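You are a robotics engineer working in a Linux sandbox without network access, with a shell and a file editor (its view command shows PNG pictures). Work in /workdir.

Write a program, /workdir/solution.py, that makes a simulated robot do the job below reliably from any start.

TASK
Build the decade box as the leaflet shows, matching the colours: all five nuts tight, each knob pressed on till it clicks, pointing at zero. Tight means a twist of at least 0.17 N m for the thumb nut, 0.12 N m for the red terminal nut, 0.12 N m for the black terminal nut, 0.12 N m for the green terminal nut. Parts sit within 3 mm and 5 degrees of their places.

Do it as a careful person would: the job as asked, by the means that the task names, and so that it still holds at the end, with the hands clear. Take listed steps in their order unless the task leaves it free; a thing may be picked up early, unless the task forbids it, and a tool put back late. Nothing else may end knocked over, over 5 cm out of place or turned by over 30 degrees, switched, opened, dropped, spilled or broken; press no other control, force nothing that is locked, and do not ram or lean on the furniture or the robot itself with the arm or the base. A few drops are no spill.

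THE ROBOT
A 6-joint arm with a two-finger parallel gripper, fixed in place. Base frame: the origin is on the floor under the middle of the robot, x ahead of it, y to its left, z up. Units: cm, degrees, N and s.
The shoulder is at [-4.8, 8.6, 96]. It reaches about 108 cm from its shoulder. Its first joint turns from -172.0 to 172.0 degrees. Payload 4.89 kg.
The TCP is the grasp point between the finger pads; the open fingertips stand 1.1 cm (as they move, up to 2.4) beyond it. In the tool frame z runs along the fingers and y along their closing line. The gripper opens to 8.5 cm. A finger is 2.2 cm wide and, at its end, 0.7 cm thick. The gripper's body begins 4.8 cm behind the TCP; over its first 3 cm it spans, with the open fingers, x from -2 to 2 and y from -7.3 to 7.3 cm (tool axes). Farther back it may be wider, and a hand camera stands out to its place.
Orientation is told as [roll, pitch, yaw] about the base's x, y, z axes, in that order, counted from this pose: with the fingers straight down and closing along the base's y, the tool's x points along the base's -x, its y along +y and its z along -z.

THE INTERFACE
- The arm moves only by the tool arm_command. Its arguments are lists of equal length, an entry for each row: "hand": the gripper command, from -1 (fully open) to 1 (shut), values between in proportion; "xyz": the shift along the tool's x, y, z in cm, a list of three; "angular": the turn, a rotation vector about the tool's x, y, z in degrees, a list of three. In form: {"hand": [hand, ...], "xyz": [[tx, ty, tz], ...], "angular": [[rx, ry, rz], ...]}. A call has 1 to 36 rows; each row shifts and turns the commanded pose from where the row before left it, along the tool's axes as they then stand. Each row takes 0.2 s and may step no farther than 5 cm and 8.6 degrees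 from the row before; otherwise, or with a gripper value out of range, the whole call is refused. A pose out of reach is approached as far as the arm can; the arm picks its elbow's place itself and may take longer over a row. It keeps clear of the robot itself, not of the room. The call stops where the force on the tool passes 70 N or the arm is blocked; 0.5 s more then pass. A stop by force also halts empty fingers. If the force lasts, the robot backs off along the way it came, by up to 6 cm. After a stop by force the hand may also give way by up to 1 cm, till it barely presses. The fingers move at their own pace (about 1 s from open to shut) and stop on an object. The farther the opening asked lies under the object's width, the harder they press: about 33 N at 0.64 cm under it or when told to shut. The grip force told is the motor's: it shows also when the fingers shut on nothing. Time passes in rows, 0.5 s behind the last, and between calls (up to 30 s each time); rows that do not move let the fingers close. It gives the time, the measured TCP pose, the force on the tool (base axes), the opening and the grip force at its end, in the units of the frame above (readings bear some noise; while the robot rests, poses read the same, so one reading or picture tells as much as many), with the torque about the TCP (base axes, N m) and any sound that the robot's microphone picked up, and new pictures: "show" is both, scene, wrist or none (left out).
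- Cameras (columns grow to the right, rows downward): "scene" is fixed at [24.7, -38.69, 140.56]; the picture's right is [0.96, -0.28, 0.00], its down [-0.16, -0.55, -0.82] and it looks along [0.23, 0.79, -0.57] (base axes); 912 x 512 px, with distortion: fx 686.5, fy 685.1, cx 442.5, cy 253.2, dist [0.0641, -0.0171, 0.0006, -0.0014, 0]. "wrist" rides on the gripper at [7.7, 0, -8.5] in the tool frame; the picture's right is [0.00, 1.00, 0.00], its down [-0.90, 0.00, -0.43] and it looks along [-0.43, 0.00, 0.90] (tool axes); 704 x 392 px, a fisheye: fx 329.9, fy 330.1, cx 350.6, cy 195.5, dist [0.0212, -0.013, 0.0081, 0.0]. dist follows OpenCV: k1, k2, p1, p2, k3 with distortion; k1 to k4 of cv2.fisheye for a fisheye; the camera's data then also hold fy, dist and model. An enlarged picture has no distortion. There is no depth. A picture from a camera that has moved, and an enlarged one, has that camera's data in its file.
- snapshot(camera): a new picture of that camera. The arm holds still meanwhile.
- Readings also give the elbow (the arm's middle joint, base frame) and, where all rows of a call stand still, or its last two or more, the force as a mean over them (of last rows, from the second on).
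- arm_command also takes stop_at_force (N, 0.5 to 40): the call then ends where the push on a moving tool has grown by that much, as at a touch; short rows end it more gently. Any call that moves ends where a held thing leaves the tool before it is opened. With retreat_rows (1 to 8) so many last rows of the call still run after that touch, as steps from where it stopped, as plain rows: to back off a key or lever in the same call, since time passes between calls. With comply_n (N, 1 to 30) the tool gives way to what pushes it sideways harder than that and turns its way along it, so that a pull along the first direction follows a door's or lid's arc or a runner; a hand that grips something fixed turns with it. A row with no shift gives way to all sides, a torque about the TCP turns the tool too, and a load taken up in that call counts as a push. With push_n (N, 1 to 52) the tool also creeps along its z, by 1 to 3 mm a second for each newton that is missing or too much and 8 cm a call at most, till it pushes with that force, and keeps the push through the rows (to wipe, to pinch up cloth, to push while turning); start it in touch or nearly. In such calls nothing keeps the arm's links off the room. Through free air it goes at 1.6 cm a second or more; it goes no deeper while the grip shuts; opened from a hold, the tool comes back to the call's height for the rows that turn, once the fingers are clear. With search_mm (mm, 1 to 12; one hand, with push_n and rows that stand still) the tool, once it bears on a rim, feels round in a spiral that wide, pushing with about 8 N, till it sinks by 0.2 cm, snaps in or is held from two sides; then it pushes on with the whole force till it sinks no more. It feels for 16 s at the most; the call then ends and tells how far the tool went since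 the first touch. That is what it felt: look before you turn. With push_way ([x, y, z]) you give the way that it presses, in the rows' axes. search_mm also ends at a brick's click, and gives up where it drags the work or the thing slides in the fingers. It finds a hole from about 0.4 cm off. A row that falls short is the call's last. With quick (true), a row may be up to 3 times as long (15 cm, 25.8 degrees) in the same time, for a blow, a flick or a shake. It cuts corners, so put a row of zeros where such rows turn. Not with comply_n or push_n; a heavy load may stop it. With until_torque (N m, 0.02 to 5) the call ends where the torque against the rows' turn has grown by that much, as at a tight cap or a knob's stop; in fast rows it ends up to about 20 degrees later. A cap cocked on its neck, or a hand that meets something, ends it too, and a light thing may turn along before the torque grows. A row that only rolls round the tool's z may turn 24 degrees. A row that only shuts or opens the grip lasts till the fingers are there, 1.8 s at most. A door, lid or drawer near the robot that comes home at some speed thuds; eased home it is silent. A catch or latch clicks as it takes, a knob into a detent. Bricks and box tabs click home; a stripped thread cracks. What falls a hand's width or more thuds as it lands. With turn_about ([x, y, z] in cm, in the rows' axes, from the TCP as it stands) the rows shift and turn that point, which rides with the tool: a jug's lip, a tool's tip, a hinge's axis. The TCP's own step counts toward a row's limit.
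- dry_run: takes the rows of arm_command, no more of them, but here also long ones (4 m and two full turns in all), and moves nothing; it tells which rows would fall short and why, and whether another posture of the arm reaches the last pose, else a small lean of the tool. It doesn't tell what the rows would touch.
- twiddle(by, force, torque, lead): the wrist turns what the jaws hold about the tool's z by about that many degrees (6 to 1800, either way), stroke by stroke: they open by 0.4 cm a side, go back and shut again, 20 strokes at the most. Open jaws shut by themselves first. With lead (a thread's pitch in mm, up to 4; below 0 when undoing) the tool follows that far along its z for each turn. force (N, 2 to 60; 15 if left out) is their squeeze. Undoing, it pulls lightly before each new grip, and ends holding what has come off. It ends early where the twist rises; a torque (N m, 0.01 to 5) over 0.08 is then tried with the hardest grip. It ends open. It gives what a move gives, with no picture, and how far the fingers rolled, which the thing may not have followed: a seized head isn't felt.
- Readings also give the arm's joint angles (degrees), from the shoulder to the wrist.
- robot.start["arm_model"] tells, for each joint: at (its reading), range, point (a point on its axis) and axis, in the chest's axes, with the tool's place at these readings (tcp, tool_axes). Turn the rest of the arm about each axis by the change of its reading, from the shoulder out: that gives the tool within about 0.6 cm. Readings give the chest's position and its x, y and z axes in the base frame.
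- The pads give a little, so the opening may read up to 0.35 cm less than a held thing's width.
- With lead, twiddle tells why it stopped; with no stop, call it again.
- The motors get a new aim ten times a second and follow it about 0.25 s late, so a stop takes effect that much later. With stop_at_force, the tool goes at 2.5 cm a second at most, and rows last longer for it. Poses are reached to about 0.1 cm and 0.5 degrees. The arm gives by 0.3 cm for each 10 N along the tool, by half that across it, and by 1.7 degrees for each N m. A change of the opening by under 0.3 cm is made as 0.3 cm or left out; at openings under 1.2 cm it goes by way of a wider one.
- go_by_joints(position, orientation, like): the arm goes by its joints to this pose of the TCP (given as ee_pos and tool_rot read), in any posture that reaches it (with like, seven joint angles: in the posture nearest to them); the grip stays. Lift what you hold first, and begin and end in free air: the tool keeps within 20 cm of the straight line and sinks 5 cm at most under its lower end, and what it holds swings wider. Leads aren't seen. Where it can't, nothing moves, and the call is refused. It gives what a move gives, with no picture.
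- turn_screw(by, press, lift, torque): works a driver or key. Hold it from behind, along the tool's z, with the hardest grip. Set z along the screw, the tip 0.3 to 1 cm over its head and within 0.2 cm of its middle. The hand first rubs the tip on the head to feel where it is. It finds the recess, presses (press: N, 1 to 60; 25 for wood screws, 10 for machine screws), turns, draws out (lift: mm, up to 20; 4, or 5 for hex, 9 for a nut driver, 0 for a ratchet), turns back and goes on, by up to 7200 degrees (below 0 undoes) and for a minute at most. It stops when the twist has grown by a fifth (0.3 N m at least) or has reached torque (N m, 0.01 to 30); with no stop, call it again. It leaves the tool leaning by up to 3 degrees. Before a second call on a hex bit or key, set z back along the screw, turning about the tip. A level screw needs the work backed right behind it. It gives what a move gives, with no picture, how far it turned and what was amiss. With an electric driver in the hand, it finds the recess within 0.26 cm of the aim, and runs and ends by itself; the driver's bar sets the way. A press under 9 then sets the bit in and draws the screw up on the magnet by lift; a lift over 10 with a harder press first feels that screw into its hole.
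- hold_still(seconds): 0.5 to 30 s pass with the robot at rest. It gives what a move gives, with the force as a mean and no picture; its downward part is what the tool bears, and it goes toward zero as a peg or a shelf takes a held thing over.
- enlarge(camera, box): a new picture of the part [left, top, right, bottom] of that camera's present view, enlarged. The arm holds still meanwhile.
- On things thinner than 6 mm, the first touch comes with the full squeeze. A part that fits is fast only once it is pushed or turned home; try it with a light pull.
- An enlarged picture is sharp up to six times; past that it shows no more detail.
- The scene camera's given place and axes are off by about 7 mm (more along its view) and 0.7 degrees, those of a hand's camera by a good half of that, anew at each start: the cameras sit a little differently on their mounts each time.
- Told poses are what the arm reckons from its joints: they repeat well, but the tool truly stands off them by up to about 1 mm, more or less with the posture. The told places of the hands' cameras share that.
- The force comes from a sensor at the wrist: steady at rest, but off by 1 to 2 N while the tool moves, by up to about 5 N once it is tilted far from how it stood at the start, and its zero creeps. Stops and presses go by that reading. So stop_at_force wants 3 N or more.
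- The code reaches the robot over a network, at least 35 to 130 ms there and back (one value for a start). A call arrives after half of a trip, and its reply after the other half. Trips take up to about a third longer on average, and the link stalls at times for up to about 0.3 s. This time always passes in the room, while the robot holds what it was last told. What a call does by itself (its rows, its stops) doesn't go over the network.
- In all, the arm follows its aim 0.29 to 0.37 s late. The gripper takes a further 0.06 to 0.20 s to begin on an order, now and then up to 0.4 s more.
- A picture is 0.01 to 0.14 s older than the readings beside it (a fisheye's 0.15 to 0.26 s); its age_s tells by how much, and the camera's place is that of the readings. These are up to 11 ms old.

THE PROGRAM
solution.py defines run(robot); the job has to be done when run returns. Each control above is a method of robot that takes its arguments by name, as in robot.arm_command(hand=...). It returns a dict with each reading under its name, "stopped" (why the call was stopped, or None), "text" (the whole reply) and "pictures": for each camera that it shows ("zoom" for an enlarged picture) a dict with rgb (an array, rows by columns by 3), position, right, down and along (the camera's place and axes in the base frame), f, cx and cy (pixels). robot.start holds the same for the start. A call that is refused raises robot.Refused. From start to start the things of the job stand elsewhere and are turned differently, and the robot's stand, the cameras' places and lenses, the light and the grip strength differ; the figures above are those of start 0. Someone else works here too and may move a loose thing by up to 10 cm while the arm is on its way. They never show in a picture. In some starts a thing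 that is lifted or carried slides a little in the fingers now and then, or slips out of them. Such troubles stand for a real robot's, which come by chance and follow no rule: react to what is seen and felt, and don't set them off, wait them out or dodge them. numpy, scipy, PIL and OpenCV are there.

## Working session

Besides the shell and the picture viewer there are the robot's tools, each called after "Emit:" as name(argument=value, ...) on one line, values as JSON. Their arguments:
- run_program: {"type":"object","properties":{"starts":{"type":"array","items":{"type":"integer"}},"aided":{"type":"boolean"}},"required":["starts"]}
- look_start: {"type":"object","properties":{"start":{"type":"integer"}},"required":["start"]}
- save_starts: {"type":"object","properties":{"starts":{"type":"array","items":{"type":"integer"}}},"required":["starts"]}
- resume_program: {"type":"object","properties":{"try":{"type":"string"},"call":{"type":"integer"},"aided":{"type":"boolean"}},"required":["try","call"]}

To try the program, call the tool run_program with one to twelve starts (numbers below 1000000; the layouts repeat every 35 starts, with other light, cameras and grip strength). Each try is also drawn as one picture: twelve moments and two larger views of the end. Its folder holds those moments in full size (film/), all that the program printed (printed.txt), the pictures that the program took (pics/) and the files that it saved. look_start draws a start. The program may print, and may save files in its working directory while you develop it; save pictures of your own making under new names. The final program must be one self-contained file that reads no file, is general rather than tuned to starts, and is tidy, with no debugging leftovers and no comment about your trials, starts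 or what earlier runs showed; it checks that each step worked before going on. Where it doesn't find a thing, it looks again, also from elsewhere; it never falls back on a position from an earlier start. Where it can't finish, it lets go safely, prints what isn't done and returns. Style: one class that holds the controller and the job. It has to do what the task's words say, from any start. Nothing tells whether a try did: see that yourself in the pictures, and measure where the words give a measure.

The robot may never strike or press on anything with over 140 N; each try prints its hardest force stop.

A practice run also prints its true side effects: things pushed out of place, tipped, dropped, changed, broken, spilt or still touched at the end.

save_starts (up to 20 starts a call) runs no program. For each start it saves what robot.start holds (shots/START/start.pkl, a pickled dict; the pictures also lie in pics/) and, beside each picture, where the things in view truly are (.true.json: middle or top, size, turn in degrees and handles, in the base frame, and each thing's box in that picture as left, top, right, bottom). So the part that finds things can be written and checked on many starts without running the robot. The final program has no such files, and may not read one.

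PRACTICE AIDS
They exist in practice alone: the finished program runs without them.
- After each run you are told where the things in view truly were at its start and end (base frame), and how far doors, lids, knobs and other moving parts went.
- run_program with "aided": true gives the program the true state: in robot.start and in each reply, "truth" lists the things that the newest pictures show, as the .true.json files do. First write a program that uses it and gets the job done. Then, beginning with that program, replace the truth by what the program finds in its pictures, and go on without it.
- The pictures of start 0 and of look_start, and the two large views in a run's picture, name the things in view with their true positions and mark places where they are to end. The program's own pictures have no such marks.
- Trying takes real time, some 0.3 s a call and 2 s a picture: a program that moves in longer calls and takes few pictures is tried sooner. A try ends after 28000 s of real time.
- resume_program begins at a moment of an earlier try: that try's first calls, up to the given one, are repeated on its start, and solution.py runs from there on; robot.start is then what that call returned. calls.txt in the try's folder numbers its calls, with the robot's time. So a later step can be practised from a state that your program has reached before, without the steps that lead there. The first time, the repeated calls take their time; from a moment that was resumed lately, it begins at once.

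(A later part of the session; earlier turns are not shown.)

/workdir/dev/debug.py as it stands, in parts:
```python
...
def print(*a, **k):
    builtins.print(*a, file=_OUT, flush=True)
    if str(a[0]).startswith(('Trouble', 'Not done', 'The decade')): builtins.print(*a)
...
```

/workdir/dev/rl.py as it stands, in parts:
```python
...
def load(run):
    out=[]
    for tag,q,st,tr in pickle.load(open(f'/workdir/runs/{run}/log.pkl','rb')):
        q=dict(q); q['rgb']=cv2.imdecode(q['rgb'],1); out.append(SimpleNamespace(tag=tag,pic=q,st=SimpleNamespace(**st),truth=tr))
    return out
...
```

```bash
cd /workdir; sed -n 1,400p src/e_builder.py
```

```text
# ---------------------------------------------------------------- the robot and the job

BENCH_GUESS = 74.0          # only for the first look; the bench's height is then measured
MOST_STRETCH = 81.3         # from the shoulder to the wrist
MOST_ROLL, STROKE = 169.0, 162.0    # of the last joint, either way: to get somewhere, and to spin a nut
CLEARANCE = 0.9             # how much wider than a part the fingers open to take it
CARRY_HEIGHT = 8.2          # of the lowest point of the hand or its load, over the bench
MOST_LEAN = 50.5            # of the hand; any more, and the wrist comes down to the bench
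SLANTS = (0, -15, 15, -30, 30, -40, 40, -50)           # of the fingers against the axis of a part that stands
FALLEN_SLANTS = (40, 50, 70, 90, 110, 130, 140, 160, 180)  # and of one that doesn't
DETOUR = 1.0                # the cost of standing a part elsewhere for a better grip
NUDGES = [(0, 0), (0.12, 0), (-0.12, 0), (0, 0.12), (0, -0.12)]


class DecadeBoxBuilder:
    def __init__(self, robot):
        self.robot = robot
        self.note(robot.start)
        self.aim, self.hand = self.tool.copy(), 8.5
        self.shoulder = np.add(robot.start["chest position"], robot.start["arm_model"]["point"][0])
        self.lens = make_view(robot.start["pictures"]["wrist"], np.eye(4))
        self.camera, self.mount = inverse(self.tool) @ self.lens.told, np.eye(4)
        self.parts = list_parts()
        self.panel = next(part for part in self.parts if part.kind == "panel")
        self.bench, self.case, self.rest, self.site = BENCH_GUESS, None, None, None
        self.ground = self.distances = self.bare = None
        self.load = self.held = None            # the part in the fingers, and its pose in the tool frame
        self.play = np.eye(4)                   # the case's pose as seen from the panel that lies on it

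    # ------------------------------------------------------------ moving

    def note(self, reply):
        self.reply, self.opening = reply, reply["gripper_width"]
        turn = Rotation.from_euler("xyz", reply["tool_rot"], degrees=True).as_rotvec(degrees=True)
        self.tool = pose(reply["ee_pos"], turn=turn) @ FINGERS_DOWN

    def posture(self, tool):
        """For a pose of the tool: the arm's stretch, its first and last joints, the line of its last links."""
        wrist = tool[:3, 3] - 24.2 * tool[:3, 2] - self.shoulder
        pan = bearing_of(wrist) - np.degrees(np.arcsin(min(1, 13.4 / length(wrist[:2]))))
        link = np.cross(heading(pan + 90), tool[:3, 2])
        link /= length(link)
        forearm = wrist + 10 * link - 13.4 * heading(pan + 90)
        return SimpleNamespace(stretch=length(forearm), pan=pan, roll=-bearing_of(link @ tool[:3, :3]),
                               links=self.shoulder + [wrist, wrist + 11.5 * link, forearm, 0.7 * forearm])

    def reaches(self, tool, spare=0.0):
        posture = self.posture(tool)
        return posture.stretch < MOST_STRETCH - spare and abs(posture.roll) < MOST_ROLL

    def turning(self, tool):
        """A small cost for the roll of the wrist that it takes to get there."""
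        return abs(self.posture(tool).roll - self.posture(self.aim).roll) / 2000

    def drawn_in(self, tool):
        """The pose, drawn towards the robot as far as it takes to reach it."""
        while self.posture(tool).stretch > MOST_STRETCH and length((tool[:3, 3] - self.shoulder)[:2]) > 30:
            tool = shifted(tool, -0.1 * heading(bearing_of(tool[:3, 3] - self.shoulder)))
        return tool

    def path(self, start, goal, step=4.5, pivot=(0, 0, 0)):
        """Rows that take the tool's point `pivot` along a line, rolling the way that the last joint allows."""
        a, b = start @ pose(pivot), goal @ pose(pivot)
        swing = np.cross(a[:3, 2], b[:3, 2])
        swing *= np.degrees(np.arctan2(length(swing), a[:3, 2] @ b[:3, 2])) / max(length(swing), 1e-9)
        before, after = self.posture(start), self.posture(goal)
        twist = after.roll - before.roll - wrap(after.pan - before.pan)
        twist += wrap(yaw_of(inverse(pose(turn=swing) @ a) @ b) - twist)
        count = int(max(length(b[:3, 3] - a[:3, 3]) / step, length(swing) / 5, 0 if not any(pivot) else abs(twist) / 6)) + 1
        spin = twist - np.clip(twist, -6.5 * count, 6.5 * count)
        shares = [(i / count, float(i > count // 2)) for i in range(1, count + 1)]
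        spins = int(np.ceil(abs(spin) / 22))
        shares[count // 2:count // 2] = [(count // 2 / count, i / spins) for i in range(1, spins + 1)]
        rows = []
        for along, spun in shares:
            row = pose(turn=swing * along) @ a @ pose(yaw=(twist - spin) * along + spin * spun)
            row[:3, 3] = a[:3, 3] + along * (b[:3, 3] - a[:3, 3])
            rows.append(row @ inverse(pose(pivot)))
        return rows

    def send(self, rows, hands=None, **options):
        """Runs the rows, which are poses of the tool. Tells whether a touch or a twist ended them early."""
        hands = [float(1 - opening / 4.25) for opening in hands or [self.hand] * len(rows)]
        for first in range(0, len(rows), 36):
            batch, last = rows[first:first + 36], first + 36 >= len(rows)
            steps = [inverse(a) @ b for a, b in zip([self.aim, *batch], batch)]
            self.note(self.robot.arm_command(
                hand=hands[first:first + 36], xyz=[step[:3, 3].round(5).tolist() for step in steps],
                angular=[turn_of(step).round(5).tolist() for step in steps],
                **{name: value for name, value in options.items() if last or name != "show"}))
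            stopped = self.reply["stopped"] or ""
            if "on the row's line" in stopped and length(batch[-1][:3, 3] - self.aim[:3, 3]) > 0.01:
                way = batch[-1][:3, 3] - self.aim[:3, 3]
                self.aim = shifted(batch[-1], way * ((self.tool - batch[-1])[:3, 3] @ way) / (way @ way))
            else:
                self.aim = self.tool.copy() if stopped else batch[-1]
            if self.load and (self.opening < self.load.width / 3 or "left the tool" in stopped):
                lost, self.load = self.load, None
                lost.last_seen = self.tool[:3, 3]
                raise RuntimeError(f"the {lost.name} slipped out of the fingers")
            if stopped and "asked" not in stopped:
                raise RuntimeError(f"the arm stopped {stopped}")
            if stopped:
                return True
        return False

    def move(self, goal, step=4.5, still=0, **options):
        return self.send(self.path(self.aim, goal, step) + [goal] * still, **options)

    def grip(self, opening):
        self.hand = min(opening, 8.5)
        self.send([self.aim])

    def trim(self, share):
        """Takes part of the miss between the aim and the measured pose as the aim's own error."""
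        miss = inverse(self.aim) @ self.tool
        self.aim = self.aim @ pose(share * miss[:3, 3], turn=share * turn_of(miss))

    def settle(self, goal):
        """Brings the held part to rest as near to its place at this tool pose as the joints allow."""
        for _ in range(4):
            above = shifted(goal, 0.3 * UP)
            self.send(self.path(self.aim, above, 1.5) + [above] + self.path(above, goal, 0.11))
            miss = inverse(goal @ self.held) @ self.tool @ self.held
            if length(miss[:2, 3]) < 0.04 and abs(miss[2, 3]) < 0.1 and length(turn_of(miss)) < 0.4:
                return
            self.trim(0.6)

    def body(self):
        """Points that fill the hand and its load, in the tool frame."""
        load = [apply(self.held, fill(self.load.shape))] if self.load else []
        return np.concatenate([hand_points(max(self.opening, self.hand)), *load])

    def raised(self, tool, height=CARRY_HEIGHT):
        """The pose, lifted until the hand and its load are at least this high over the bench."""
        body = self.body()
        tool = self.drawn_in(shifted(tool, max(0, self.bench + height - apply(tool, body)[:, 2].min()) * UP))
        while self.room(apply(tool, body), self.load).min() < 0.5 and tool[2, 3] < self.bench + 20:
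            tool = self.drawn_in(shifted(tool, UP))
        return tool

    def travel(self, goal, **options):
        """Goes up, across at the lowest height that is clear of everything, and down to the goal."""
        pivot = tuple(self.held[:3, 3]) if self.load is self.panel else (0, 0, 0)
        body = self.body()
        for height in (CARRY_HEIGHT, 10.5, 13, 16):
            start, end = self.raised(self.aim, height), self.raised(goal, height)
            across = self.path(start, end, 3 if self.load else 4.5, pivot)
            points = np.concatenate([apply(row, body) for row in self.path(start, end, 1.5, pivot)])
            if self.room(points[points[:, 2] < self.bench + 15], self.load).min(initial=9) > 0.7:
                break
        self.send(self.path(self.aim, start, 2) + [start] + across + self.path(end, goal, 2) + [goal], **options)
        self.trim(0.3)

    # ------------------------------------------------------------ what stands where

    def place_of(self, part, height):
        return self.case @ pose([*part.seat, height])

    def scene(self, but=None):
        """The things that have a model, as (shape, pose)."""
        things = [(case_shape(), self.case)] if self.case is not None else []
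        if self.panel.placed:
            things = [([block("steel", (11, 5.6), 0, RIM)], self.case), (rest_shape(), self.rest)]
        for part in self.parts:
            if part is not but and part.placed:
                things.append((part.shape, self.place_of(part, part.home)))
            elif part is not but and part.pose is not None:
                things.append((part.shape, part.pose))
        return things

    def room(self, points, but=None):
        """How far each point is from the nearest thing, the bench apart."""
        gap = gaps(self.scene(but), points)
        if self.distances is not None:
            step = length(self.ground[1, 0] - self.ground[0, 0])
            cells = apply(inverse(self.site), points) / step + [*(np.array(self.bare.shape) - 1) / 2, 0]
            mapped = ndimage.map_coordinates(self.distances, np.moveaxis(cells, -1, 0), order=1, mode="nearest")
            gap = np.minimum(gap, np.where(cells[..., 2] < self.distances.shape[2], mapped, np.inf))
        return gap

    def crowding(self, tool, opening, but):
        """What it costs to put the hand there: nothing with room to spare, 1 or more where it would touch."""
        links = self.posture(tool).links
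        housings = np.linspace(links[:-1], links[1:], 4).reshape(-1, 1, 3) + 4.3 * np.r_[np.eye(3), -np.eye(3)]
        points = np.concatenate([apply(tool, hand_points(opening)), *housings])
        squeeze = np.maximum(1.2 - self.room(points, but), 0)
        lowest = self.bench + np.where(length(points - tool[:3, 3]) > 6, 1.5, 0.1)
        return squeeze.max() ** 3 + 3 * (squeeze ** 2).mean() + 100 * (points[:, 2] < lowest).any()

    def floor(self):
        """The points of the ground, lifted where the case or the panel covers them."""
        floor = self.ground.copy()
        plates = [(self.case, PANEL_TOP)] if self.panel.placed else [(self.case, BOARD_TOP), (self.panel.pose, 0.2)]
        for frame, face in plates:
            covered = (abs(apply(inverse(frame), self.ground)[..., :2]) < (10.8, 5.4)).all(axis=-1)
            floor[covered, 2] = frame[2, 3] + face
        return floor

    # ------------------------------------------------------------ looking

    def view_of(self, picture):
        return make_view(picture, self.mount, [(finger_shape(self.opening), self.tool)])

    def look_from(self, place, yaw):
        """A whole wrist picture from high over this place."""
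        tool = self.drawn_in(pose([*place[:2], self.bench + 30], yaw) @ FINGERS_DOWN)
        self.hand = 8.5
        self.travel(tool, show="wrist")
        return self.view_of(self.reply["pictures"]["wrist"])

    def zoom(self, points):
        """An enlarged wrist picture that holds these points."""
        self.lens.frame = self.tool @ self.camera @ self.mount
        pixels, size = project(self.lens, points), np.array(self.lens.looks.shape[::-1])
        low, high = np.clip(pixels.min(axis=0), 0, size - 30), np.clip(pixels.max(axis=0), 30, size)
        reply = self.robot.enlarge(camera="wrist", box=[int(value) for value in (*low, *high)])
        return self.view_of(reply["pictures"]["zoom"])

    def zoom_on(self, shape, frame, margin):
        points = fill(shape)
        return self.zoom(apply(frame, points[:, None] + margin * np.r_[np.eye(3), -np.eye(3)]).reshape(-1, 3))

    def find_panel(self):
        """Looks where the scene camera points, then further round the robot, until the panel is seen."""
        camera = self.robot.start["pictures"]["scene"]
        eye, along = np.array(camera["position"]), np.array(camera["along"])
        spot = eye + along * (self.bench - eye[2]) / along[2] - self.shoulder
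        for change in (0, 25, -25, 50, -50, 75, -75):
            way = bearing_of(spot) + change
            place = self.shoulder + np.clip(length(spot[:2]) - 12, 45, 75) * heading(way)
            view = self.look_from(place, way)
            level = np.array([*place[:2], self.bench + PANEL_REST])
            self.panel.pose = find_plate([view], self.panel.shape, level, 0.2, "light")
            if self.panel.pose is not None:
                return
        raise RuntimeError("the dial panel wasn't found")

    def calibrate(self):
        """Measures the camera's mount and the bench's height on the panel, from several sides."""
        middle, way = self.panel.pose[:3, 3], bearing_of(self.panel.pose[:3, 3] - self.shoulder)
        views = [self.look_from(middle - 5 * heading(way) + side * heading(way + 90), way) for side in (22, -22)]
        for swing, tilt, distance in ((0, 0, 38), (-100, -15, 27), (0, 20, 23), (100, -15, 27)):
            tool = pose(yaw=way + swing, turn=(0, tilt, 0)) @ FINGERS_DOWN
            camera = tool @ self.camera @ pose(turn=(14, 0, 0))
            self.travel(self.drawn_in(shifted(tool, middle - distance * camera[:3, 2] - camera[:3, 3])))
            views.append(self.zoom_on(self.panel.shape[:1], self.panel.pose, 1.5))
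        self.mount, self.panel.pose = sit_of_camera(views, self.panel.pose)
        self.bench, self.rest = self.panel.pose[2, 3] - PANEL_REST, self.panel.pose
        outward = yaw_of(self.panel.pose) + 90
        outward += 180 * (abs(wrap(outward - way)) > 90)
        self.site = pose([*self.panel.pose[:2, 3], self.bench], outward) @ pose([12, 0, 0])
        self.ground = apply(self.site, grid(42, 58, 0.5))

    def survey(self, wide=False):
        """Looks over the bench from six places: finds the case, the panel and the loose parts, maps the rest."""
        stations = [(-17, 24), (4, 24), (4, 0), (4, -24), (-17, -24), (-17, 0)]
        if wide:
            stations = [(-24, 36), (-6, 40), (8, 14), (8, -14), (-6, -40), (-24, -36), (-24, -12), (-24, 12)]
        views = [self.look_from(apply(self.site, [x, y, 0]), yaw_of(self.site)) for x, y in stations]
        self.find_case_and_panel(views)
        loose = [part for part in self.parts if not part.placed and part is not self.panel]
        for part in loose:
            part.last_seen, part.pose = part.last_seen if part.pose is None else part.pose[:3, 3], None
        find_parts(views, self.floor(), loose, self.scene())
        inside = ([block("steel", (11, 5.6), 0, RIM)], self.case)
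        under = [] if self.panel.placed else [([block("white", (11, 5.6), -PANEL_REST, 0)], self.panel.pose)]
        self.distances, self.bare = map_obstacles(views, self.ground, [inside, *under, *self.scene()])

    def find_case_and_panel(self, views):
        panel, level = self.panel, self.site[:3, 3]
        if panel.placed:
            case = find_plate(views, panel.shape, level + RIM * UP, 0.2, "light")
        else:
            case = find_plate(views, case_shape(), level, BOARD_TOP, "green")
            found = find_plate(views, panel.shape, level + PANEL_REST * UP, 0.2, "light",
                               panel.rests if panel.upset else panel.rests[:1])
            if found is None:
                panel.upset = True
                raise RuntimeError("the panel wasn't found")
            on_its_rest = tilt_of(found) < 2 and abs(found[2, 3] - self.bench - PANEL_REST) < 0.5
            panel.pose = pose([*found[:2, 3], self.bench + PANEL_REST], yaw_of(found)) if on_its_rest else found
        if case is not None:
            self.case = pose([*case[:2, 3], self.bench], yaw_of(case))
        elif not self.panel_hides_case():
            raise RuntimeError("the case wasn't found")

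    def panel_hides_case(self):
        if self.case is None or self.panel.pose is None:
            return False
        return (abs(apply(inverse(self.case), self.panel.pose[:3, 3])[:2]) < (20, 10)).all()

    def measure_case(self):
        """Measures the case afresh from where the hand is: by its inside, or by the panel and the posts."""
        load = [(self.load.shape, self.tool @ self.held)] if self.load else []
        on_top = self.panel.placed
        others = load + [(part.shape, self.place_of(part, part.home)) for part in self.parts
                         if part.placed and part is not self.panel and (part.kind == "deck") != on_top]
        lid = pose([0, 0, RIM])
        shape, guess = (self.panel.shape, self.case @ inverse(self.play) @ lid) if on_top else (case_shape(), self.case)
        view = self.zoom_on([block("steel", (10, 5), 0 if not on_top else RIM, RIM)], self.case, 0.5)
        result = fit([view], shape, guess, (1, 1, 0, 0, 0, 3), others, (0.6, 0.3, 0.12, 0.06, 0.04), 0.2)
        if result.share < 0.35:
            raise RuntimeError("the case isn't where it was")
        self.case = result.pose
        if on_top:
            box = result.pose @ inverse(lid)
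            bare = [part.seat for part in self.parts if part.kind == "terminal nut" and not part.placed]
            posts = [disc("brass", 0.24, 5.8, POST_TOP - 0.1, at) for at in bare]
            if posts:
                found = fit([self.zoom_on(posts, box, 1)], posts, box, (0.2, 0.2, 0, 0, 0, 0),
                            [(shape, result.pose), *others], (0.15, 0.08, 0.04), 0.05)
                if found.share > 0.5 and length((found.pose - box)[:3, 3]) < 0.2:
                    self.play = inverse(box) @ found.pose
            self.case = box @ self.play

    def measure_loose(self, part, any_turn=False):
        """Measures a loose part from close by, with the hand over it."""
        others, guess = self.scene(part), part.pose
        view = self.zoom_on(part.shape, guess, 1.2)
        if part is not self.panel:
            guess = match([view], part.shape, turned(np.eye(4), guess[:3, 3], 30, True) if any_turn else [guess],
                          others, 0.8, 0.1)[1]
        if any_turn:
            guess = best_turn(view, part, guess, others)
        result = fit([view], part.shape, guess, (1, 1, 0, 0, 0, 8 * part.keyed), others,
                     (0.4, 0.2, 0.1, 0.05, 0.04), 0.2 if part is self.panel else 0.1)
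        if result.share < 0.5:
            part.not_at.append(part.pose[:3, 3])
            raise RuntimeError(f"the {part.name} isn't where it was")
        part.pose = result.pose

    def inspect(self, part):
        """Finds how a part that may have fallen lies, from close by and from three sides."""
        place, views = footing(part.shape, part.pose), []
        self.hand = 8.5
        for swing in (-100, 0, 100):
            self.travel(self.raised(pose(place, bearing_of(place - self.shoulder) + swing) @ FINGERS_DOWN))
            views.append(self.zoom_on(part.shape, part.pose, 1.8))
        result = find_rest(views, part, place, self.scene(part))
        if result.share < 0.38:
            part.not_at.append(part.pose[:3, 3])
            raise RuntimeError(f"the {part.name} isn't where it seemed to be")
        part.pose = result.pose
        if tilt_of(part.pose) < 6 and part.pose[2, 3] < self.bench + 0.25:
            part.pose, part.upset = pose([*part.pose[:2, 3], self.bench], yaw_of(part.pose)), False

    def measure_load(self):
        """Measures how the part lies in the fingers now; it may have slid down or swung in them."""
        part, guess, others = self.load, self.tool @ self.held, self.scene(self.load)
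        view = self.zoom_on(part.shape, guess, 0.8)
        spacing, large = 0.2 if part is self.panel else 0.07, part.kind in ("deck", "panel")
        twist = 8 * (part.keyed and part.kind != "deck")
        best = fit([view], part.shape, guess, (0.3, 0.3, 0.3 * large, 3 * large, 3 * large, twist),
                   others, (0.15, 0.08, 0.04), spacing)
        needed = best.share + (0.03 if large else 0.12)
        slides = [(0, 0)] + [(depth, swing) for depth in (0, 0.6) for swing in (-10, 10) if best.share < 0.65]
        for depth, swing in slides:
            guess = self.tool @ pose([0, 0, 1.5 + depth], turn=(0, swing, 0)) @ pose([0, 0, -1.5]) @ self.held
            slid = fit([view], part.shape, guess, (1, 1, 1, 10, 10, 8 * part.keyed),
                       others, (0.6, 0.6, 0.3, 0.15, 0.08, 0.04), spacing)
            if slid.share > needed:
                best, needed = slid, slid.share
        if best.share < 0.5:
            raise RuntimeError(f"the {part.name} has shifted in the fingers")
        self.held = inverse(self.tool) @ best.pose

    def seen_at_place(self, part, *heights):
        """The part's pose if it is seen at its place in the case at one of these heights, or else None."""
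        self.measure_case()
        view = self.zoom_on(part.shape, self.place_of(part, np.mean(heights)), 1.0)
        for place in (self.place_of(part, height) for height in heights):
            result = fit([view], part.shape, place, (0.3, 0.3, 0.3, 0, 0, 8 * part.keyed), self.scene(part))
            miss = inverse(place) @ result.pose
            if result.share > 0.4 and length(miss[:3, 3]) < 0.3 and abs(yaw_of(miss)) < 5:
                return result.pose
        return None

    # ------------------------------------------------------------ picking up and putting down

    def grasps_on(self, part, frame):
        """The ways to grip a part: (the tool's pose, how often it must be put down before it can be seated)."""
        if part is self.panel:
            return [(frame @ pose([x, 0.6, part.grip + fingertip(part.width)], yaw) @ FINGERS_DOWN, 0)
                    for x, _ in HANDLES for yaw in (90, -90)]
        grasps, stands = [], tilt_of(frame) < 35
        for slant in SLANTS if stands else [side * slant for slant in FALLEN_SLANTS for side in (-1, 1)]:
            across, along = np.sin(np.radians(abs(slant))), np.cos(np.radians(slant))
            beyond, height = 0.8 * across, part.grip + 1.1 * across
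            if not stands:
                radius = 1.35 if part.kind == "deck" else part.width / 2
                beyond = min(beyond, max(0, radius - 0.15 - 1.1 * abs(along)))
            if not stands and part.kind != "deck":
                height = 0.05 + 1.1 * across if along > 0 else 2 * bounds(part.shape)[0][2] - 0.2 - 1.1 * across
            elif along < -0.1:
                continue
            tips = pose([np.sign(slant) * beyond, 0, height], turn=(0, -slant, 0))
            detours = np.interp(abs(slant), [0, 1, 50, 51, 140, 141], [0, 1, 1, 1.5, 1.5, 2])
            for back in [0] if stands else [0, 0.3]:
                tool = tips @ FINGERS_DOWN @ pose([0, 0, -fingertip(part.width) - back])
```

```bash
cd /workdir; sed -n 400,770p src/e_builder.py
```

```text
                tool = tips @ FINGERS_DOWN @ pose([0, 0, -fingertip(part.width) - back])
                grasps += [(frame @ pose(yaw=spin) @ tool, detours + back) for spin in range(0, 360, 5)]
        return [(tool, detours) for tool, detours in grasps if tilt_of(tool @ FINGERS_DOWN) < MOST_LEAN]

    def seating(self, part, held):
        """The cheapest way to hold the part at its place in the case: (cost, the part's pose there)."""
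        place = self.place_of(part, part.stops)
        options = [(np.inf, place)]
        for spin in [0] if part.keyed else range(0, 360, 30):
            tool = place @ pose(yaw=spin) @ inverse(held)
            if self.reaches(tool):
                cost = self.crowding(tool, part.width + 0.7, part) + self.turning(tool)
                options.append((cost, place @ pose(yaw=spin)))
        return min(options, key=lambda option: option[0])

    def plan_grasp(self, part):
        """The best grip. One at a slant, or one that won't do for seating the part, costs a detour."""
        best, least = None, 50
        for tool, detours in self.grasps_on(part, part.pose):
            if self.reaches(tool, 0.3):
                cost = detours * DETOUR + tilt_of(tool @ FINGERS_DOWN) / 200 + self.turning(tool)
                for failed in (inverse(other) @ tool for other in part.blocked):
                    cost += 1.5 * (length(failed[:3, 3]) < 2 and length(turn_of(failed)) < 25)
                if cost < least:
                    cost += self.crowding(tool, part.width + CLEARANCE, part)
                if cost < least and part.keyed and not detours:
                    seating = self.seating(part, inverse(tool) @ part.pose)[0]
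                    cost += seating if part is self.panel else min(seating, DETOUR)
                if cost < least:
                    best, least = tool, cost
        if best is None:
            part.blocked.append(part.pose)
            raise RuntimeError(f"the {part.name} is out of reach")
        return best

    def pick(self, part):
        if part.pose is None:
            raise RuntimeError(f"the {part.name} wasn't found")
        if part.upset and part is not self.panel:
            self.inspect(part)
        self.hand, steady = part.width + CLEARANCE, part is self.panel or not part.upset
        if steady and part.kind in ("deck", "knob"):
            self.travel(self.raised(self.plan_grasp(part) @ pose([-6, 0, 0])))
            self.measure_loose(part, any_turn=True)
        grasp = self.plan_grasp(part)
        self.travel(self.raised(grasp @ pose([0, 0, -2])))
        if steady:
            grip = inverse(part.pose) @ grasp
            self.measure_loose(part)
            grasp = part.pose @ grip
        self.close_on(part, grasp)

    def close_on(self, part, grasp):
        """Brings the open fingers round the part, from above and at last along their length, and grips."""
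        before = grasp @ pose([0, 0, -2.5 if part is self.panel else -2])
        above = self.raised(before)
        if not self.send(self.path(self.aim, above) + self.path(above, before, 0.5), stop_at_force=6):
            self.trim(0.8)
            if self.move(grasp, 0.3, stop_at_force=6):
                self.move(self.tool @ pose([0, 0, -0.1]))
        if length((self.tool - grasp)[:3, 3]) > 0.55:
            part.blocked.append(grasp)
            self.move(self.tool @ pose([0, 0, -1]), 0.5)
            raise RuntimeError(f"the hand met something on its way to the {part.name}")
        self.grip(0)
        if not -0.25 < self.opening - part.width < 0.35:
            part.blocked.append(grasp)
            raise RuntimeError(f"the fingers didn't close on the {part.name}")
        self.load, self.held = part, inverse(self.tool) @ part.pose
        self.held[1, 3] *= part is self.panel
        part.pose = None

    def release(self):
        """Opens the fingers a little and lifts them clear."""
        width, self.load = self.opening, None
        self.grip(width + 0.7)
        self.move(self.raised(self.aim), 1.5, still=2)

    def way_to_set_down(self):
        """How the held part is best put down: on its foot if the hand can lean so far, else on its side.

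        Where the hand leans far, the part is left a little tipped, and drops the rest of the way.
        """
        def cost(frame):
            lean = tilt_of(frame @ inverse(self.held) @ FINGERS_DOWN)
            return lean + 100 * (tilt_of(frame) > 1) + 100 * (tilt_of(frame) > 100) + 1000 * (lean > MOST_LEAN + 5)

        spins = [0] if self.load.kind == "deck" else range(0, 360, 5)
        rest = min((rest @ pose(yaw=spin) for rest in self.load.rests for spin in spins), key=cost)
        hand = rest @ inverse(self.held) @ FINGERS_DOWN
        hinge = np.cross(hand[:3, 2], UP)
        rest = pose(turn=hinge / max(length(hinge), 1e-9) * np.clip(tilt_of(hand) - 36, 0, 11)) @ rest
        return shifted(rest, -footing(self.load.shape, rest))

    def next_grasps(self, rest):
        """A few of the grips that will suit the held part best, once it has settled from this pose."""
        settled = min(self.load.rests, key=lambda other: abs(tilt_of(other) - tilt_of(rest)))
        costs = [(detours * DETOUR + tilt_of(tool @ FINGERS_DOWN) / 200, tool)
                 for tool, detours in self.grasps_on(self.load, settled)]
        least = min(cost for cost, _ in costs)
        tools = [tool for cost, tool in costs if cost < least + 1e-4]
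        return tools[::max(1, len(tools) // 8)]

    def free_place(self):
        """A pose on bare bench for the held part, near by, with room for the hand now and when it comes back."""
        def cost_of(tool, spare):
            return self.crowding(tool, self.load.width + CLEARANCE, None) + 50 * (not self.reaches(tool, spare))

        def cost_later(place):
            return np.sort([cost_of(place @ tool, 2) for tool in grasps])[:max(1, len(grasps) - 2)].mean()

        here, rest = self.tool @ self.held, self.way_to_set_down()
        step, grasps = length(self.ground[1, 0] - self.ground[0, 0]), self.next_grasps(rest)
        room = np.minimum(step * ndimage.distance_transform_edt(self.bare),
                          gaps(self.scene(), self.ground + 0.5 * UP, 6))
        away = length((self.ground - self.shoulder)[..., :2])
        score = 8 * np.minimum(room, 5) - length(self.ground - here[:3, 3]) * 0.5 + 100
        best, least = None, 40
        for cell in peaks(score * (away > 42) * (away < 86), 9, 0)[:16]:
            for place in (pose(self.ground[cell], yaw) for yaw in range(0, 360, 20)):
                tool = shifted(place @ rest @ inverse(self.held), 0.5 * UP)
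                cost = self.turning(tool) - score[cell] / 40
                if cost < least:
                    cost += cost_of(tool, 1)
                if cost < least:
                    cost += min(cost_later(place), 10)
                if cost < least:
                    best, least = place @ rest, cost
        if best is None:
            raise RuntimeError(f"there is no place for the {self.load.name}")
        return best

    def put_down(self):
        """Sets the held part down on the bench, or lays the panel back on its rest."""
        part = self.load
        place = self.rest if part is self.panel else self.free_place()
        tool = place @ inverse(self.held)
        self.travel(self.raised(tool))
        if not self.move(shifted(tool, 1.5 * UP), 0.5, stop_at_force=6):
            self.move(shifted(tool, -UP), 0.15, stop_at_force=3)
        part.pose, part.upset = place, tilt_of(place) > 1
        self.release()

    # ------------------------------------------------------------ the steps

    def fetch(self, part):
        """Ends holding the part along its axis. One that needs another grip is first stood on a free place."""
        for _ in range(5):
            self.pick(part)
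            if tilt_of(self.held @ FINGERS_DOWN) < 8 and self.seating(part, self.held)[0] < 1.2 * DETOUR:
                return
            self.put_down()
        raise RuntimeError(f"no grip on the {part.name} lets it be put in its place")

    def lower_onto(self, part):
        """Lowers the held part onto its pin or into its seat, and checks by the depth that it went on."""
        spin = inverse(self.place_of(part, part.stops)) @ self.seating(part, self.held)[1]

        def tool_at(height, nudge=(0, 0)):
            return self.place_of(part, height) @ spin @ inverse(self.held) @ pose([*nudge, 0])

        for _ in range(2):
            self.travel(self.raised(tool_at(part.meets, (0, 0) if part is self.panel else (-2, 0))))
            if part is not self.panel:
                self.measure_case()
            self.measure_load()
            self.move(self.raised(tool_at(part.meets)))
            for nudge in NUDGES:
                self.settle(tool_at(part.meets + 0.25, nudge))
                if not self.move(tool_at(part.stops - 0.7, nudge), 0.12, stop_at_force=3.5):
                    raise RuntimeError(f"the {part.name} met nothing at its place")
                foot = (inverse(self.case) @ self.tool @ self.held)[2, 3]
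                if foot < part.stops + min(0.25, 0.45 * (part.meets - part.stops)):
                    return
        raise RuntimeError(f"the {part.name} wouldn't go onto its place")

    def run_down(self, part):
        """Spins the nut down its thread in long strokes, till it bears."""
        axis, self.load = self.tool @ self.held, None
        self.hand = part.width + 0.7
        tool = pose(axis[:3, 3], yaw_of(self.tool)) @ pose([0, 0, part.grip + fingertip(part.width)]) @ FINGERS_DOWN
        self.grip(self.hand)
        self.move(tool, 0.1, still=1)
        self.trim(0.5)
        first, stalls = part.turned, 0
        while part.turned < THREAD + 800:
            back = -STROKE - self.posture(self.aim).roll
            sag = (self.tool - tool)[2, 3] + (part.turned - first) / 360 * PITCH - self.reply["ft_force"][2] / 29
            start = shifted(self.aim, -np.clip(0.7 * sag, -0.2, 0.2) * UP)
            rows = [start @ pose(yaw=back * i / 14) for i in range(15)]
            self.send([self.aim, *rows, rows[-1]], [self.hand] * 16 + [0])
            before = self.posture(self.tool).roll
            bears = self.send([self.aim @ pose(yaw=2 * STROKE * i / 14) for i in range(1, 15)], [0] * 14,
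                              until_torque=0.08)
            part.turned += self.posture(self.tool).roll - before
            if abs(self.opening - part.width) > 0.25:
                raise RuntimeError(f"the {part.name} came off its thread")
            stalls = stalls + 1 if bears else 0
            if bears and (part.turned > THREAD - 220 or stalls > 2):
                return

    def tighten(self, part):
        """Twists the nut till the wrist feels well over the torque that counts as tight."""
        for margin in (1.45, 1.3, 1.15, 1.1):
            self.note(self.robot.twiddle(by=360, force=15, torque=round(part.tight * margin, 3), lead=10 * PITCH))
            self.aim, self.hand = self.tool.copy(), self.opening
            if "rose to the torque asked" in (self.reply["stopped"] or ""):
                return
        raise RuntimeError(f"the {part.name} didn't come tight")

    def press(self, part):
        """Presses the knob till it clicks: in the grip, and failing that with the shut fingers on its cap."""
        for depth in (1.1, 0.3):
            self.move(shifted(self.aim, -depth * UP), 0.1, still=2)
            if self.reply.get("heard"):
                self.move(shifted(self.tool, 0.05 * UP), 0.3)
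                return
        self.move(shifted(self.tool, 0.05 * UP), 0.3)
        self.release()
        self.grip(0)
        cap = pose(self.place_of(part, part.home + 1.75 + fingertip(0))[:3, 3], yaw_of(self.aim)) @ FINGERS_DOWN
        self.move(shifted(cap, 0.5 * UP), 0.3)
        self.move(shifted(cap, -1.8 * UP), 0.1, stop_at_force=32)
        if not self.reply.get("heard"):
            raise RuntimeError(f"the {part.name} didn't click")

    def install(self, part):
        """Puts the part on its place, fastens it, and checks by eye that it sits there."""
        if not part.placed:
            if part is self.panel and not self.panel_hides_case():
                grasp = self.plan_grasp(part)
                self.travel(self.raised(self.place_of(part, part.home) @ inverse(part.pose) @ grasp))
                self.measure_case()
            self.fetch(part)
            self.lower_onto(part)
            part.placed = True
        if not part.fastened:
            if part.kind == "knob":
                self.press(part)
            elif part.kind.endswith("nut"):
                self.run_down(part)
                self.tighten(part)
            part.fastened = True
        self.release()
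        if part is self.panel:
            self.measure_case()
        elif self.seen_at_place(part, part.home) is None:
            raise RuntimeError(f"the {part.name} isn't seen at its place")
        part.done = True

    # ------------------------------------------------------------ after a mishap

    def clear_hand(self):
        """Puts down a loose part that is held, and lifts the hand clear."""
        if self.load and not self.load.placed:
            self.put_down()
        self.release()

    def take_stock(self, part, wide):
        """Finds out where the part is now. One that sits on its place is gripped again to be fastened."""
        self.clear_hand()
        part.upset = True
        self.survey(wide)
        place = self.place_of(part, part.home)
        if part is self.panel or not (part.placed or part.pose is None or length((part.pose - place)[:2, 3]) < 2):
            return
        above = self.raised(pose(place[:3, 3], bearing_of(place[:3, 3] - self.shoulder)) @ FINGERS_DOWN)
        self.travel(above)
        found = self.seen_at_place(part, part.home, (part.home + part.stops) / 2, part.stops)
        if found is None and part.placed:
            part.placed, part.fastened, part.turned = False, False, 0.0
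            self.survey(wide)
        elif found is not None:
            part.placed, part.pose = True, None
            if not part.fastened and part.stops > part.home:
                part.pose, self.hand = found, part.width + CLEARANCE
                grasp = self.plan_grasp(part)
                self.travel(self.raised(grasp))
                self.close_on(part, grasp)

    def drag(self, part):
        """Draws a part out into the open under the tips of the shut fingers."""
        foot = footing(part.shape, part.pose)
        top = foot + UP * (apply(part.pose, fill(part.shape))[:, 2].max() - foot[2])
        tools = [pose(top, yaw, (0, slant, 0)) @ FINGERS_DOWN @ pose([1.1 * np.sign(slant), 0, -fingertip(0)])
                 for slant in SLANTS for yaw in range(0, 360, 15)]
        shifts = [3.5 * heading(way) for way in range(0, 360, 15)]
        body = apply(part.pose, fill(part.shape))
        shift = max(shifts, key=lambda shift: np.mean([self.room(body + shift * share, part).min() for share in (
            0.25, 0.5, 1)]) - 0.05 * length(foot + shift - self.shoulder))
        tools = [tool for tool in tools if self.reaches(tool, 0.3) and self.reaches(shifted(tool, shift))]
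        if not tools:
            raise RuntimeError(f"the {part.name} is out of reach")
        tool = min(tools, key=lambda tool: self.crowding(tool, 0, part) + tilt_of(tool @ FINGERS_DOWN) / 200)
        self.hand = 0
        self.travel(self.raised(tool))
        if not self.move(shifted(tool, UP), 0.5, stop_at_force=6):
            self.move(shifted(tool, -1.2 * UP), 0.15, stop_at_force=4)
        if abs((self.tool - tool)[2, 3]) < 0.9:
            self.move(shifted(self.aim, shift), 0.3, stop_at_force=15)
        self.move(self.raised(self.aim), 1.5)

    def make_room(self, part):
        """For a part that the hand can't get at: moves a loose neighbour away, or else drags the part out."""
        def distance(other):
            return length(footing(other.shape, other.pose) - footing(part.shape, part.pose))

        loose = [other for other in self.parts if other.pose is not None and other is not part
                 and other is not self.panel]
        nearest = min(loose, key=distance, default=None)
        part.blocked.clear()
        if nearest and distance(nearest) < 4.5 and not nearest.blocked:
            nearest.upset = True
            self.pick(nearest)
            self.put_down()
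        else:
            self.inspect(part)
            self.drag(part)
            self.survey()

    # ------------------------------------------------------------ the job

    def succeeds(self, tries, step, *arguments):
        """Calls the step with the count of its failures so far, till it works or the tries are used up."""
        for failures in range(tries):
            try:
                step(failures, *arguments)
                return True
            except (RuntimeError, self.robot.Refused) as trouble:
                print(f"Trouble: {trouble}.")
        return False

    def get_bearings(self, failures):
        self.find_panel()
        self.calibrate()
        self.survey(wide=failures % 2 == 1)

    def see_to(self, failures, part):
        if failures:
            self.take_stock(part, wide=failures % 3 == 0)
            if len(part.blocked) > 1 and part.pose is not None and part is not self.panel:
                self.make_room(part)
        self.install(part)

    def withdraw(self, failures):
        if failures < 2:
            self.clear_hand()
        else:
            self.release()
        self.move(self.raised(self.aim, 16))

    def build(self):
        if self.succeeds(4, self.get_bearings):
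            for part in self.parts:
                if not self.succeeds(9, self.see_to, part):
                    break
        self.succeeds(3, self.withdraw)
        missing = [part.name for part in self.parts if not part.done]
        print("Not done: " + ", ".join(missing) + "." if missing else "The decade box is built.")


def run(robot):
    DecadeBoxBuilder(robot).build()
```

```bash
cd /workdir; cat dev/debug.py dev/plan.py dev/rl.py dev/ed.py dev/mk.sh dev/build.sh; cat > dev/_a.py <<'E'
import pickle,glob,sys
for d in sorted(glob.glob('/workdir/runs/0[12][089]_start*')):
    try: calls=pickle.load(open(d+'/calls.pkl','rb'))
    except Exception as e:
        import os
        f=glob.glob(d+'/**/calls.pkl',recursive=True)
        if not f: print(d,'none'); continue
        calls=pickle.load(open(f[0],'rb'))
    if d.endswith('020_start0'): print(type(calls), type(calls[0]), (calls[0].keys() if isinstance(calls[0],dict) else [type(x) for x in calls[0]]))
E
python3 dev/_a.py | cut -c1-400
```

```text
# ---- development wrapper
import pickle, time
np.set_printoptions(precision=3, suppress=True, linewidth=190)
import builtins
_OUT = open('debug.txt', 'w')
def print(*a, **k):
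    builtins.print(*a, file=_OUT, flush=True)
    if str(a[0]).startswith(('Trouble', 'Not done', 'The decade')): builtins.print(*a)
_CALLS = []; _LOG = []; _S = SimpleNamespace(b=None, truth=None, tag='')
def _state(b):
    return dict(tool=b.tool, opening=b.opening, mount=b.mount, case=b.case, held=b.held, load=b.load and b.load.name, bench=b.bench, time=b.reply['time'], play=b.play, site=b.site, rest=b.rest,
                parts=[(p.name, p.pose, p.placed) for p in b.parts])
def _true(*names):
    for t in _S.truth or []:
        if all(n in t['name'] for n in names): print('      TRUE', t['name'], t['centre'], t['yaw'], t['tilt'], t['foot_top_z'])
class _Robot:
    def __init__(s, robot): s._r = robot; s.start = robot.start; s.Refused = robot.Refused; s.n = 0
    def __getattr__(s, name):
        def call(**k):
            r = getattr(s._r, name)(**k); s.n += 1; _CALLS.append((s.n, name, _S.tag, {a: v for a, v in k.items() if a not in ('xyz', 'angular', 'hand')}, {a: v for a, v in r.items() if a not in ('pictures', 'truth')}))
            if r.get('truth'): _S.truth = r['truth']
            if 'ee_pos' in r and (r['stopped'] or r.get('heard') or name != 'arm_command' or _S.tag in ('press', 'run_down')):
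                print('    #%d' % s.n, name, 't', r['time'], r['ee_pos'], r['tool_rot'], 'F', r['ft_force'], 'Tz', r['torque'][2], 'w', r['gripper_width'], 'g', r['grip_force'], r.get('heard', ''), r.get('fingers rolled', ''), (r['stopped'] or '')[:150].replace("; the commanded pose now lies on the row's line, as far along as the tool got", ''))
            return r
        return call
_fit = fit
def fit(views, shape, guess, slack, *a, **k):
    r = _fit(views, shape, guess, slack, *a, **k)
    if _S.tag.startswith(('measure', 'seen_at')):
        d = inverse(guess) @ r.pose; print('      fit', _S.tag, len(_LOG) - 1, d[:3, 3], turn_of(d).round(2), 'share %.2f' % r.share, sum(len(e.local) for e in r.edges))
    return r
def _wrap(name):
    f = getattr(DecadeBoxBuilder, name)
    def g(b, *a, **k):
        old, _S.tag = _S.tag, name; part = a[0] if a and hasattr(a[0], 'kind') else None; t0 = time.time()
        if name in ('install', 'pick', 'lower_onto', 'put_down', 'survey', 'run_down', 'press', 'tighten', 'inspect', 'drag', 'make_room', 'take_stock'): print(' ' * (name != 'install') * 2 + name, part.name if part else '', 't', b.reply['time'], '#%d' % b.robot.n, flush=True)
        try: r = f(b, *a, **k)
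        finally: _S.tag = old
        if name == 'calibrate': print('mount', b.mount[:3, 3], turn_of(b.mount), 'bench', b.bench)
        if name == 'survey': print('   case', b.case[:3, 3], yaw_of(b.case), [(p.name, None if p.pose is None else p.pose[:2, 3].round(1).tolist()) for p in b.parts if not p.placed])
        if name == 'survey' and b.reply['time'] > 45: [print('      TRUE', t['name'], t['centre'], t['yaw'], t['tilt'], t['foot_top_z']) for t in _S.truth or [] if t['tilt']]
        if name == 'plan_grasp': print('    grasp', r[:3, 3], 'yaw %.0f lean %.0f' % (yaw_of(r), tilt_of(r @ FINGERS_DOWN)), 'crowd %.2f' % b.crowding(r, part.width + CLEARANCE, part), 'stretch %.1f roll %.0f' % (b.posture(r).stretch, b.posture(r).roll), '%.1fs' % (time.time() - t0))
        if name == 'pick': print('    held', b.held[:3, 3], 'w', b.opening, 'g', b.reply['grip_force'])
        if name == 'settle': m = inverse(a[0] @ b.held) @ b.tool @ b.held; print('    settled', m[:3, 3], turn_of(m).round(2), 't', b.reply['time'])
        if name == 'lower_onto': print('    foot', (inverse(b.place_of(part, 0)) @ b.tool @ b.held)[:3, 3])
        if name == 'inspect': print('      think', apply(part.pose, bounds(part.shape)[0]), 'tilt %.0f' % tilt_of(part.pose), 'heading %.0f' % bearing_of(part.pose[:3, 2]))
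        if name == 'free_place': print('    place', r[:3, 3], 'tilt %.0f lean %.0f' % (tilt_of(r), tilt_of(r @ inverse(b.held) @ FINGERS_DOWN)), '%.1fs' % (time.time() - t0))
        if name in ('measure_loose', 'seen_at_place', 'inspect') and part is not b.panel: _true(*part.name.replace('brass', '').split())
        if name == 'measure_load': _true(*b.load.name.replace('brass', '').replace('white', '').split()); print('      think', apply(b.tool @ b.held, bounds(b.load.shape)[0]), 'yaw %.1f tilt %.1f' % (yaw_of(b.tool @ b.held), tilt_of(b.tool @ b.held)))
        return r
    setattr(DecadeBoxBuilder, name, g)
for _n in ('install', 'pick', 'lower_onto', 'put_down', 'survey', 'run_down', 'press', 'calibrate', 'plan_grasp', 'settle', 'measure_loose', 'measure_load', 'measure_case', 'find_panel', 'tighten', 'inspect', 'seen_at_place', 'drag', 'make_room', 'take_stock', 'free_place'):
    _wrap(_n)
_view_of = DecadeBoxBuilder.view_of
def _logged(b, picture):
    q = dict(picture); q['rgb'] = cv2.imencode('.png', picture['rgb'])[1]; _LOG.append((_S.tag, q, _state(b), _S.truth)); return _view_of(b, picture)
DecadeBoxBuilder.view_of = _logged
_EE = {0: (23.8, 43.8), 1: (55.9, 3.46), 2: (46.06, 25.81), 3: (56.03, -0.39), 4: (49.74, 26.2), 5: (33.96, 35.53), 6: (28.42, 55.59), 7: (48.08, -14.13), 8: (17.85, 42.09), 9: (48.14, -13.96), 10: (28.09, 35.18), 11: (14.24, 51.68), 12: (28.49, 40.21), 13: (19.47, 53.61), 14: (59.44, 2.06), 15: (54.11, -2.2), 16: (36.75, 44.71), 17: (25.4, 41.04), 18: (14.18, 41.79), 19: (32.19, 41.04)}
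_send = DecadeBoxBuilder.send
def _dropping(b, rows, hands=None, **o):
    i = next((i for i, p in enumerate(b.parts) if p is b.load), None)
    if i in _S.plan and _S.tag in ('lower_onto', 'put_down') and len(rows) > 5 and hands is None:
        share = _S.plan.pop(i); top = next(j for j in range(1, len(rows)) if np.allclose(rows[j], rows[j - 1], atol=1e-6))
        j = int(round(top + share * (len(rows) - top))) if share >= 0 else max(1, int(top * (1 + share)))
        rows = rows + [rows[-1]] * max(0, j + 9 - len(rows)); hands = [0] * j + [b.load.width + 2] * 4 + [0] * (len(rows) - j - 4)
        print('Trouble INJECTED drop of', b.load.name, 'row', j, 'of', len(rows), rows[j][:3, 3])
    return _send(b, rows, hands, **o)
DecadeBoxBuilder.send = _dropping
def run(robot):
    b = DecadeBoxBuilder(_Robot(robot))
    k = min(_EE, key=lambda k: length(np.subtract(_EE[k], robot.start['ee_pos'][:2])))
    _S.plan = dict(PLAN.get(k, {})) if length(np.subtract(_EE[k], robot.start['ee_pos'][:2])) < 0.1 else {}
    b.parts = b.parts if LIMIT is None else b.parts
    if LIMIT is not None:
        inner = b.install
        def limited(part):
            if [p is part for p in b.parts].index(True) >= LIMIT: raise KeyboardInterrupt
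            inner(part)
        b.install = limited
    try: b.build()
    except KeyboardInterrupt: print('limit reached')
    finally: pickle.dump(_LOG, open('log.pkl', 'wb')); pickle.dump(_CALLS, open('calls.pkl', 'wb'))
# part index: 0-3 decks, 4 panel, 5-6 thumb nuts, 7-9 collars, 10-12 terminal nuts, 13-16 knobs
PLAN = {8: {0: 0.05, 5: 0.1, 10: 0.0, 14: 0.1},
        11: {1: 0.1, 6: 0.0, 8: 0.1, 13: 0.05},
        12: {2: 0.0, 4: 0.0, 11: 0.1, 15: 0.1},
        13: {3: 0.1, 7: 0.15, 12: 0.1, 16: 1.0},
        14: {0: -0.3, 5: 0.1, 9: 1.0, 13: 0.1},
        17: {3: 0.15, 6: 0.1, 10: 0.1, 14: 0.0}}
# helpers to replay logs of the debug build
import sys,pickle,time
sys.path.insert(0,'/workdir'); sys.path.insert(0,'/workdir/dev')
from lib import *
from mont import montage
np.set_printoptions(precision=3,suppress=True,linewidth=190)
def load(run):
    out=[]
    for tag,q,st,tr in pickle.load(open(f'/workdir/runs/{run}/log.pkl','rb')):
        q=dict(q); q['rgb']=cv2.imdecode(q['rgb'],1); out.append(SimpleNamespace(tag=tag,pic=q,st=SimpleNamespace(**st),truth=tr))
    return out
def view(e): return make_view(e.pic,e.st.mount,[(finger_shape(e.st.opening),e.st.tool)])
class Stub:
    Refused=KeyError
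    def __init__(s,k): s.start=pickle.load(open(f'/workdir/shots/{k%35}/start.pkl','rb'))
def builder(run,e):
    b=DecadeBoxBuilder(Stub(int(run.split('start')[1]))); s=e.st
    b.tool=s.tool; b.aim=s.tool.copy(); b.opening=s.opening; b.mount=s.mount; b.case=s.case; b.held=s.held; b.bench=s.bench; b.play=s.play
    for p,(n,po,pl) in zip(b.parts,s.parts): p.pose=po; p.placed=pl
    b.load=next((p for p in b.parts if p.name==s.load and p.pose is None and not p.placed),None) or next((p for p in b.parts if p.name==s.load),None)
    b.rest=getattr(s,'rest',None); b.site=getattr(s,'site',None)
    if b.site is not None: b.ground=apply(b.site,grid(42,58,0.5))
    return b
def draw(e,results=(),scale=1):
    im=cv2.resize(e.pic['rgb'][...,::-1].copy(),None,fx=scale,fy=scale)
    for r in results:
        for ed in r.edges:
            px=project(ed.view,apply(r.pose,ed.local))
            for p,g in zip(px,ed.good): cv2.circle(im,tuple(int(v) for v in np.rint((p+.5)*scale-.5)),1,(0,255,0) if g else (255,0,255),-1)
    return im
import lib
RES=[]
_f=lib.fit
def _fit(views,shape,guess,*a,**k):
    r=_f(views,shape,guess,*a,**k); r.guess=guess; RES.append(r); return r
lib.fit=_fit
def resurvey(run,L,first):
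    """a builder after the survey whose first picture is L[first]"""
    e0=next(e for e in L if e.tag=='survey'); b=builder(run,L[first])
    if b.site is None:
        P=e0.st.parts[4][1]; outward=yaw_of(P)+90; outward+=180*(abs(wrap(outward-bearing_of(P[:3,3]-b.shoulder)))>90)
        b.site=pose([*P[:2,3],b.bench],outward)@pose([12,0,0]); b.ground=apply(b.site,grid(42,58,0.5))
    n=0
    while first+n<len(L) and L[first+n].tag=='survey': n+=1
    it=iter(L[first:first+n]); b.look_from=lambda *a: view(next(it)); b.survey(wide=n==8); return b
def mapimage(b,scale=3):
    h=((b.distances<0).sum(axis=2)*0.5); im=cv2.applyColorMap(np.clip(h*16,0,255).astype(np.uint8),cv2.COLORMAP_JET); im[h==0]=(90,90,90); im[b.bare]=(200,200,200)
    im[gaps(b.scene(),b.ground+0.4*UP)<0]=(255,255,255) ; return cv2.resize(im[::-1,::-1],None,fx=scale,fy=scale,interpolation=cv2.INTER_NEAREST)
def sub(path,a,b,n=1):
    s=open(path).read(); assert s.count(a)>=1,(path,a); open(path,'w').write(s.replace(a,b) if n==0 else s.replace(a,b,n))
def between(path,a,b,new):
    s=open(path).read(); i=s.index(a); j=s.index(b,i); open(path,'w').write(s[:i]+new+s[j:])
A,B,C,D,E=('/workdir/src/%s.py'%n for n in('a_geometry','b_models','c_pictures','d_finding','e_builder'))
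DBG='/workdir/dev/debug.py'
#!/bin/sh
cd /workdir; dev/build.sh; cat dev/lib.py dev/debug.py dev/plan.py > solution.py; echo "LIMIT = ${1:-None}" >> solution.py; python3 -c "import ast;ast.parse(open('solution.py').read())"
#!/bin/sh
cd /workdir; cat src/[a-z]_*.py > ${1:-dev/lib.py}
/workdir/runs/010_start0 none
<class 'list'> <class 'tuple'> [<class 'int'>, <class 'str'>, <class 'str'>, <class 'dict'>, <class 'dict'>]
```

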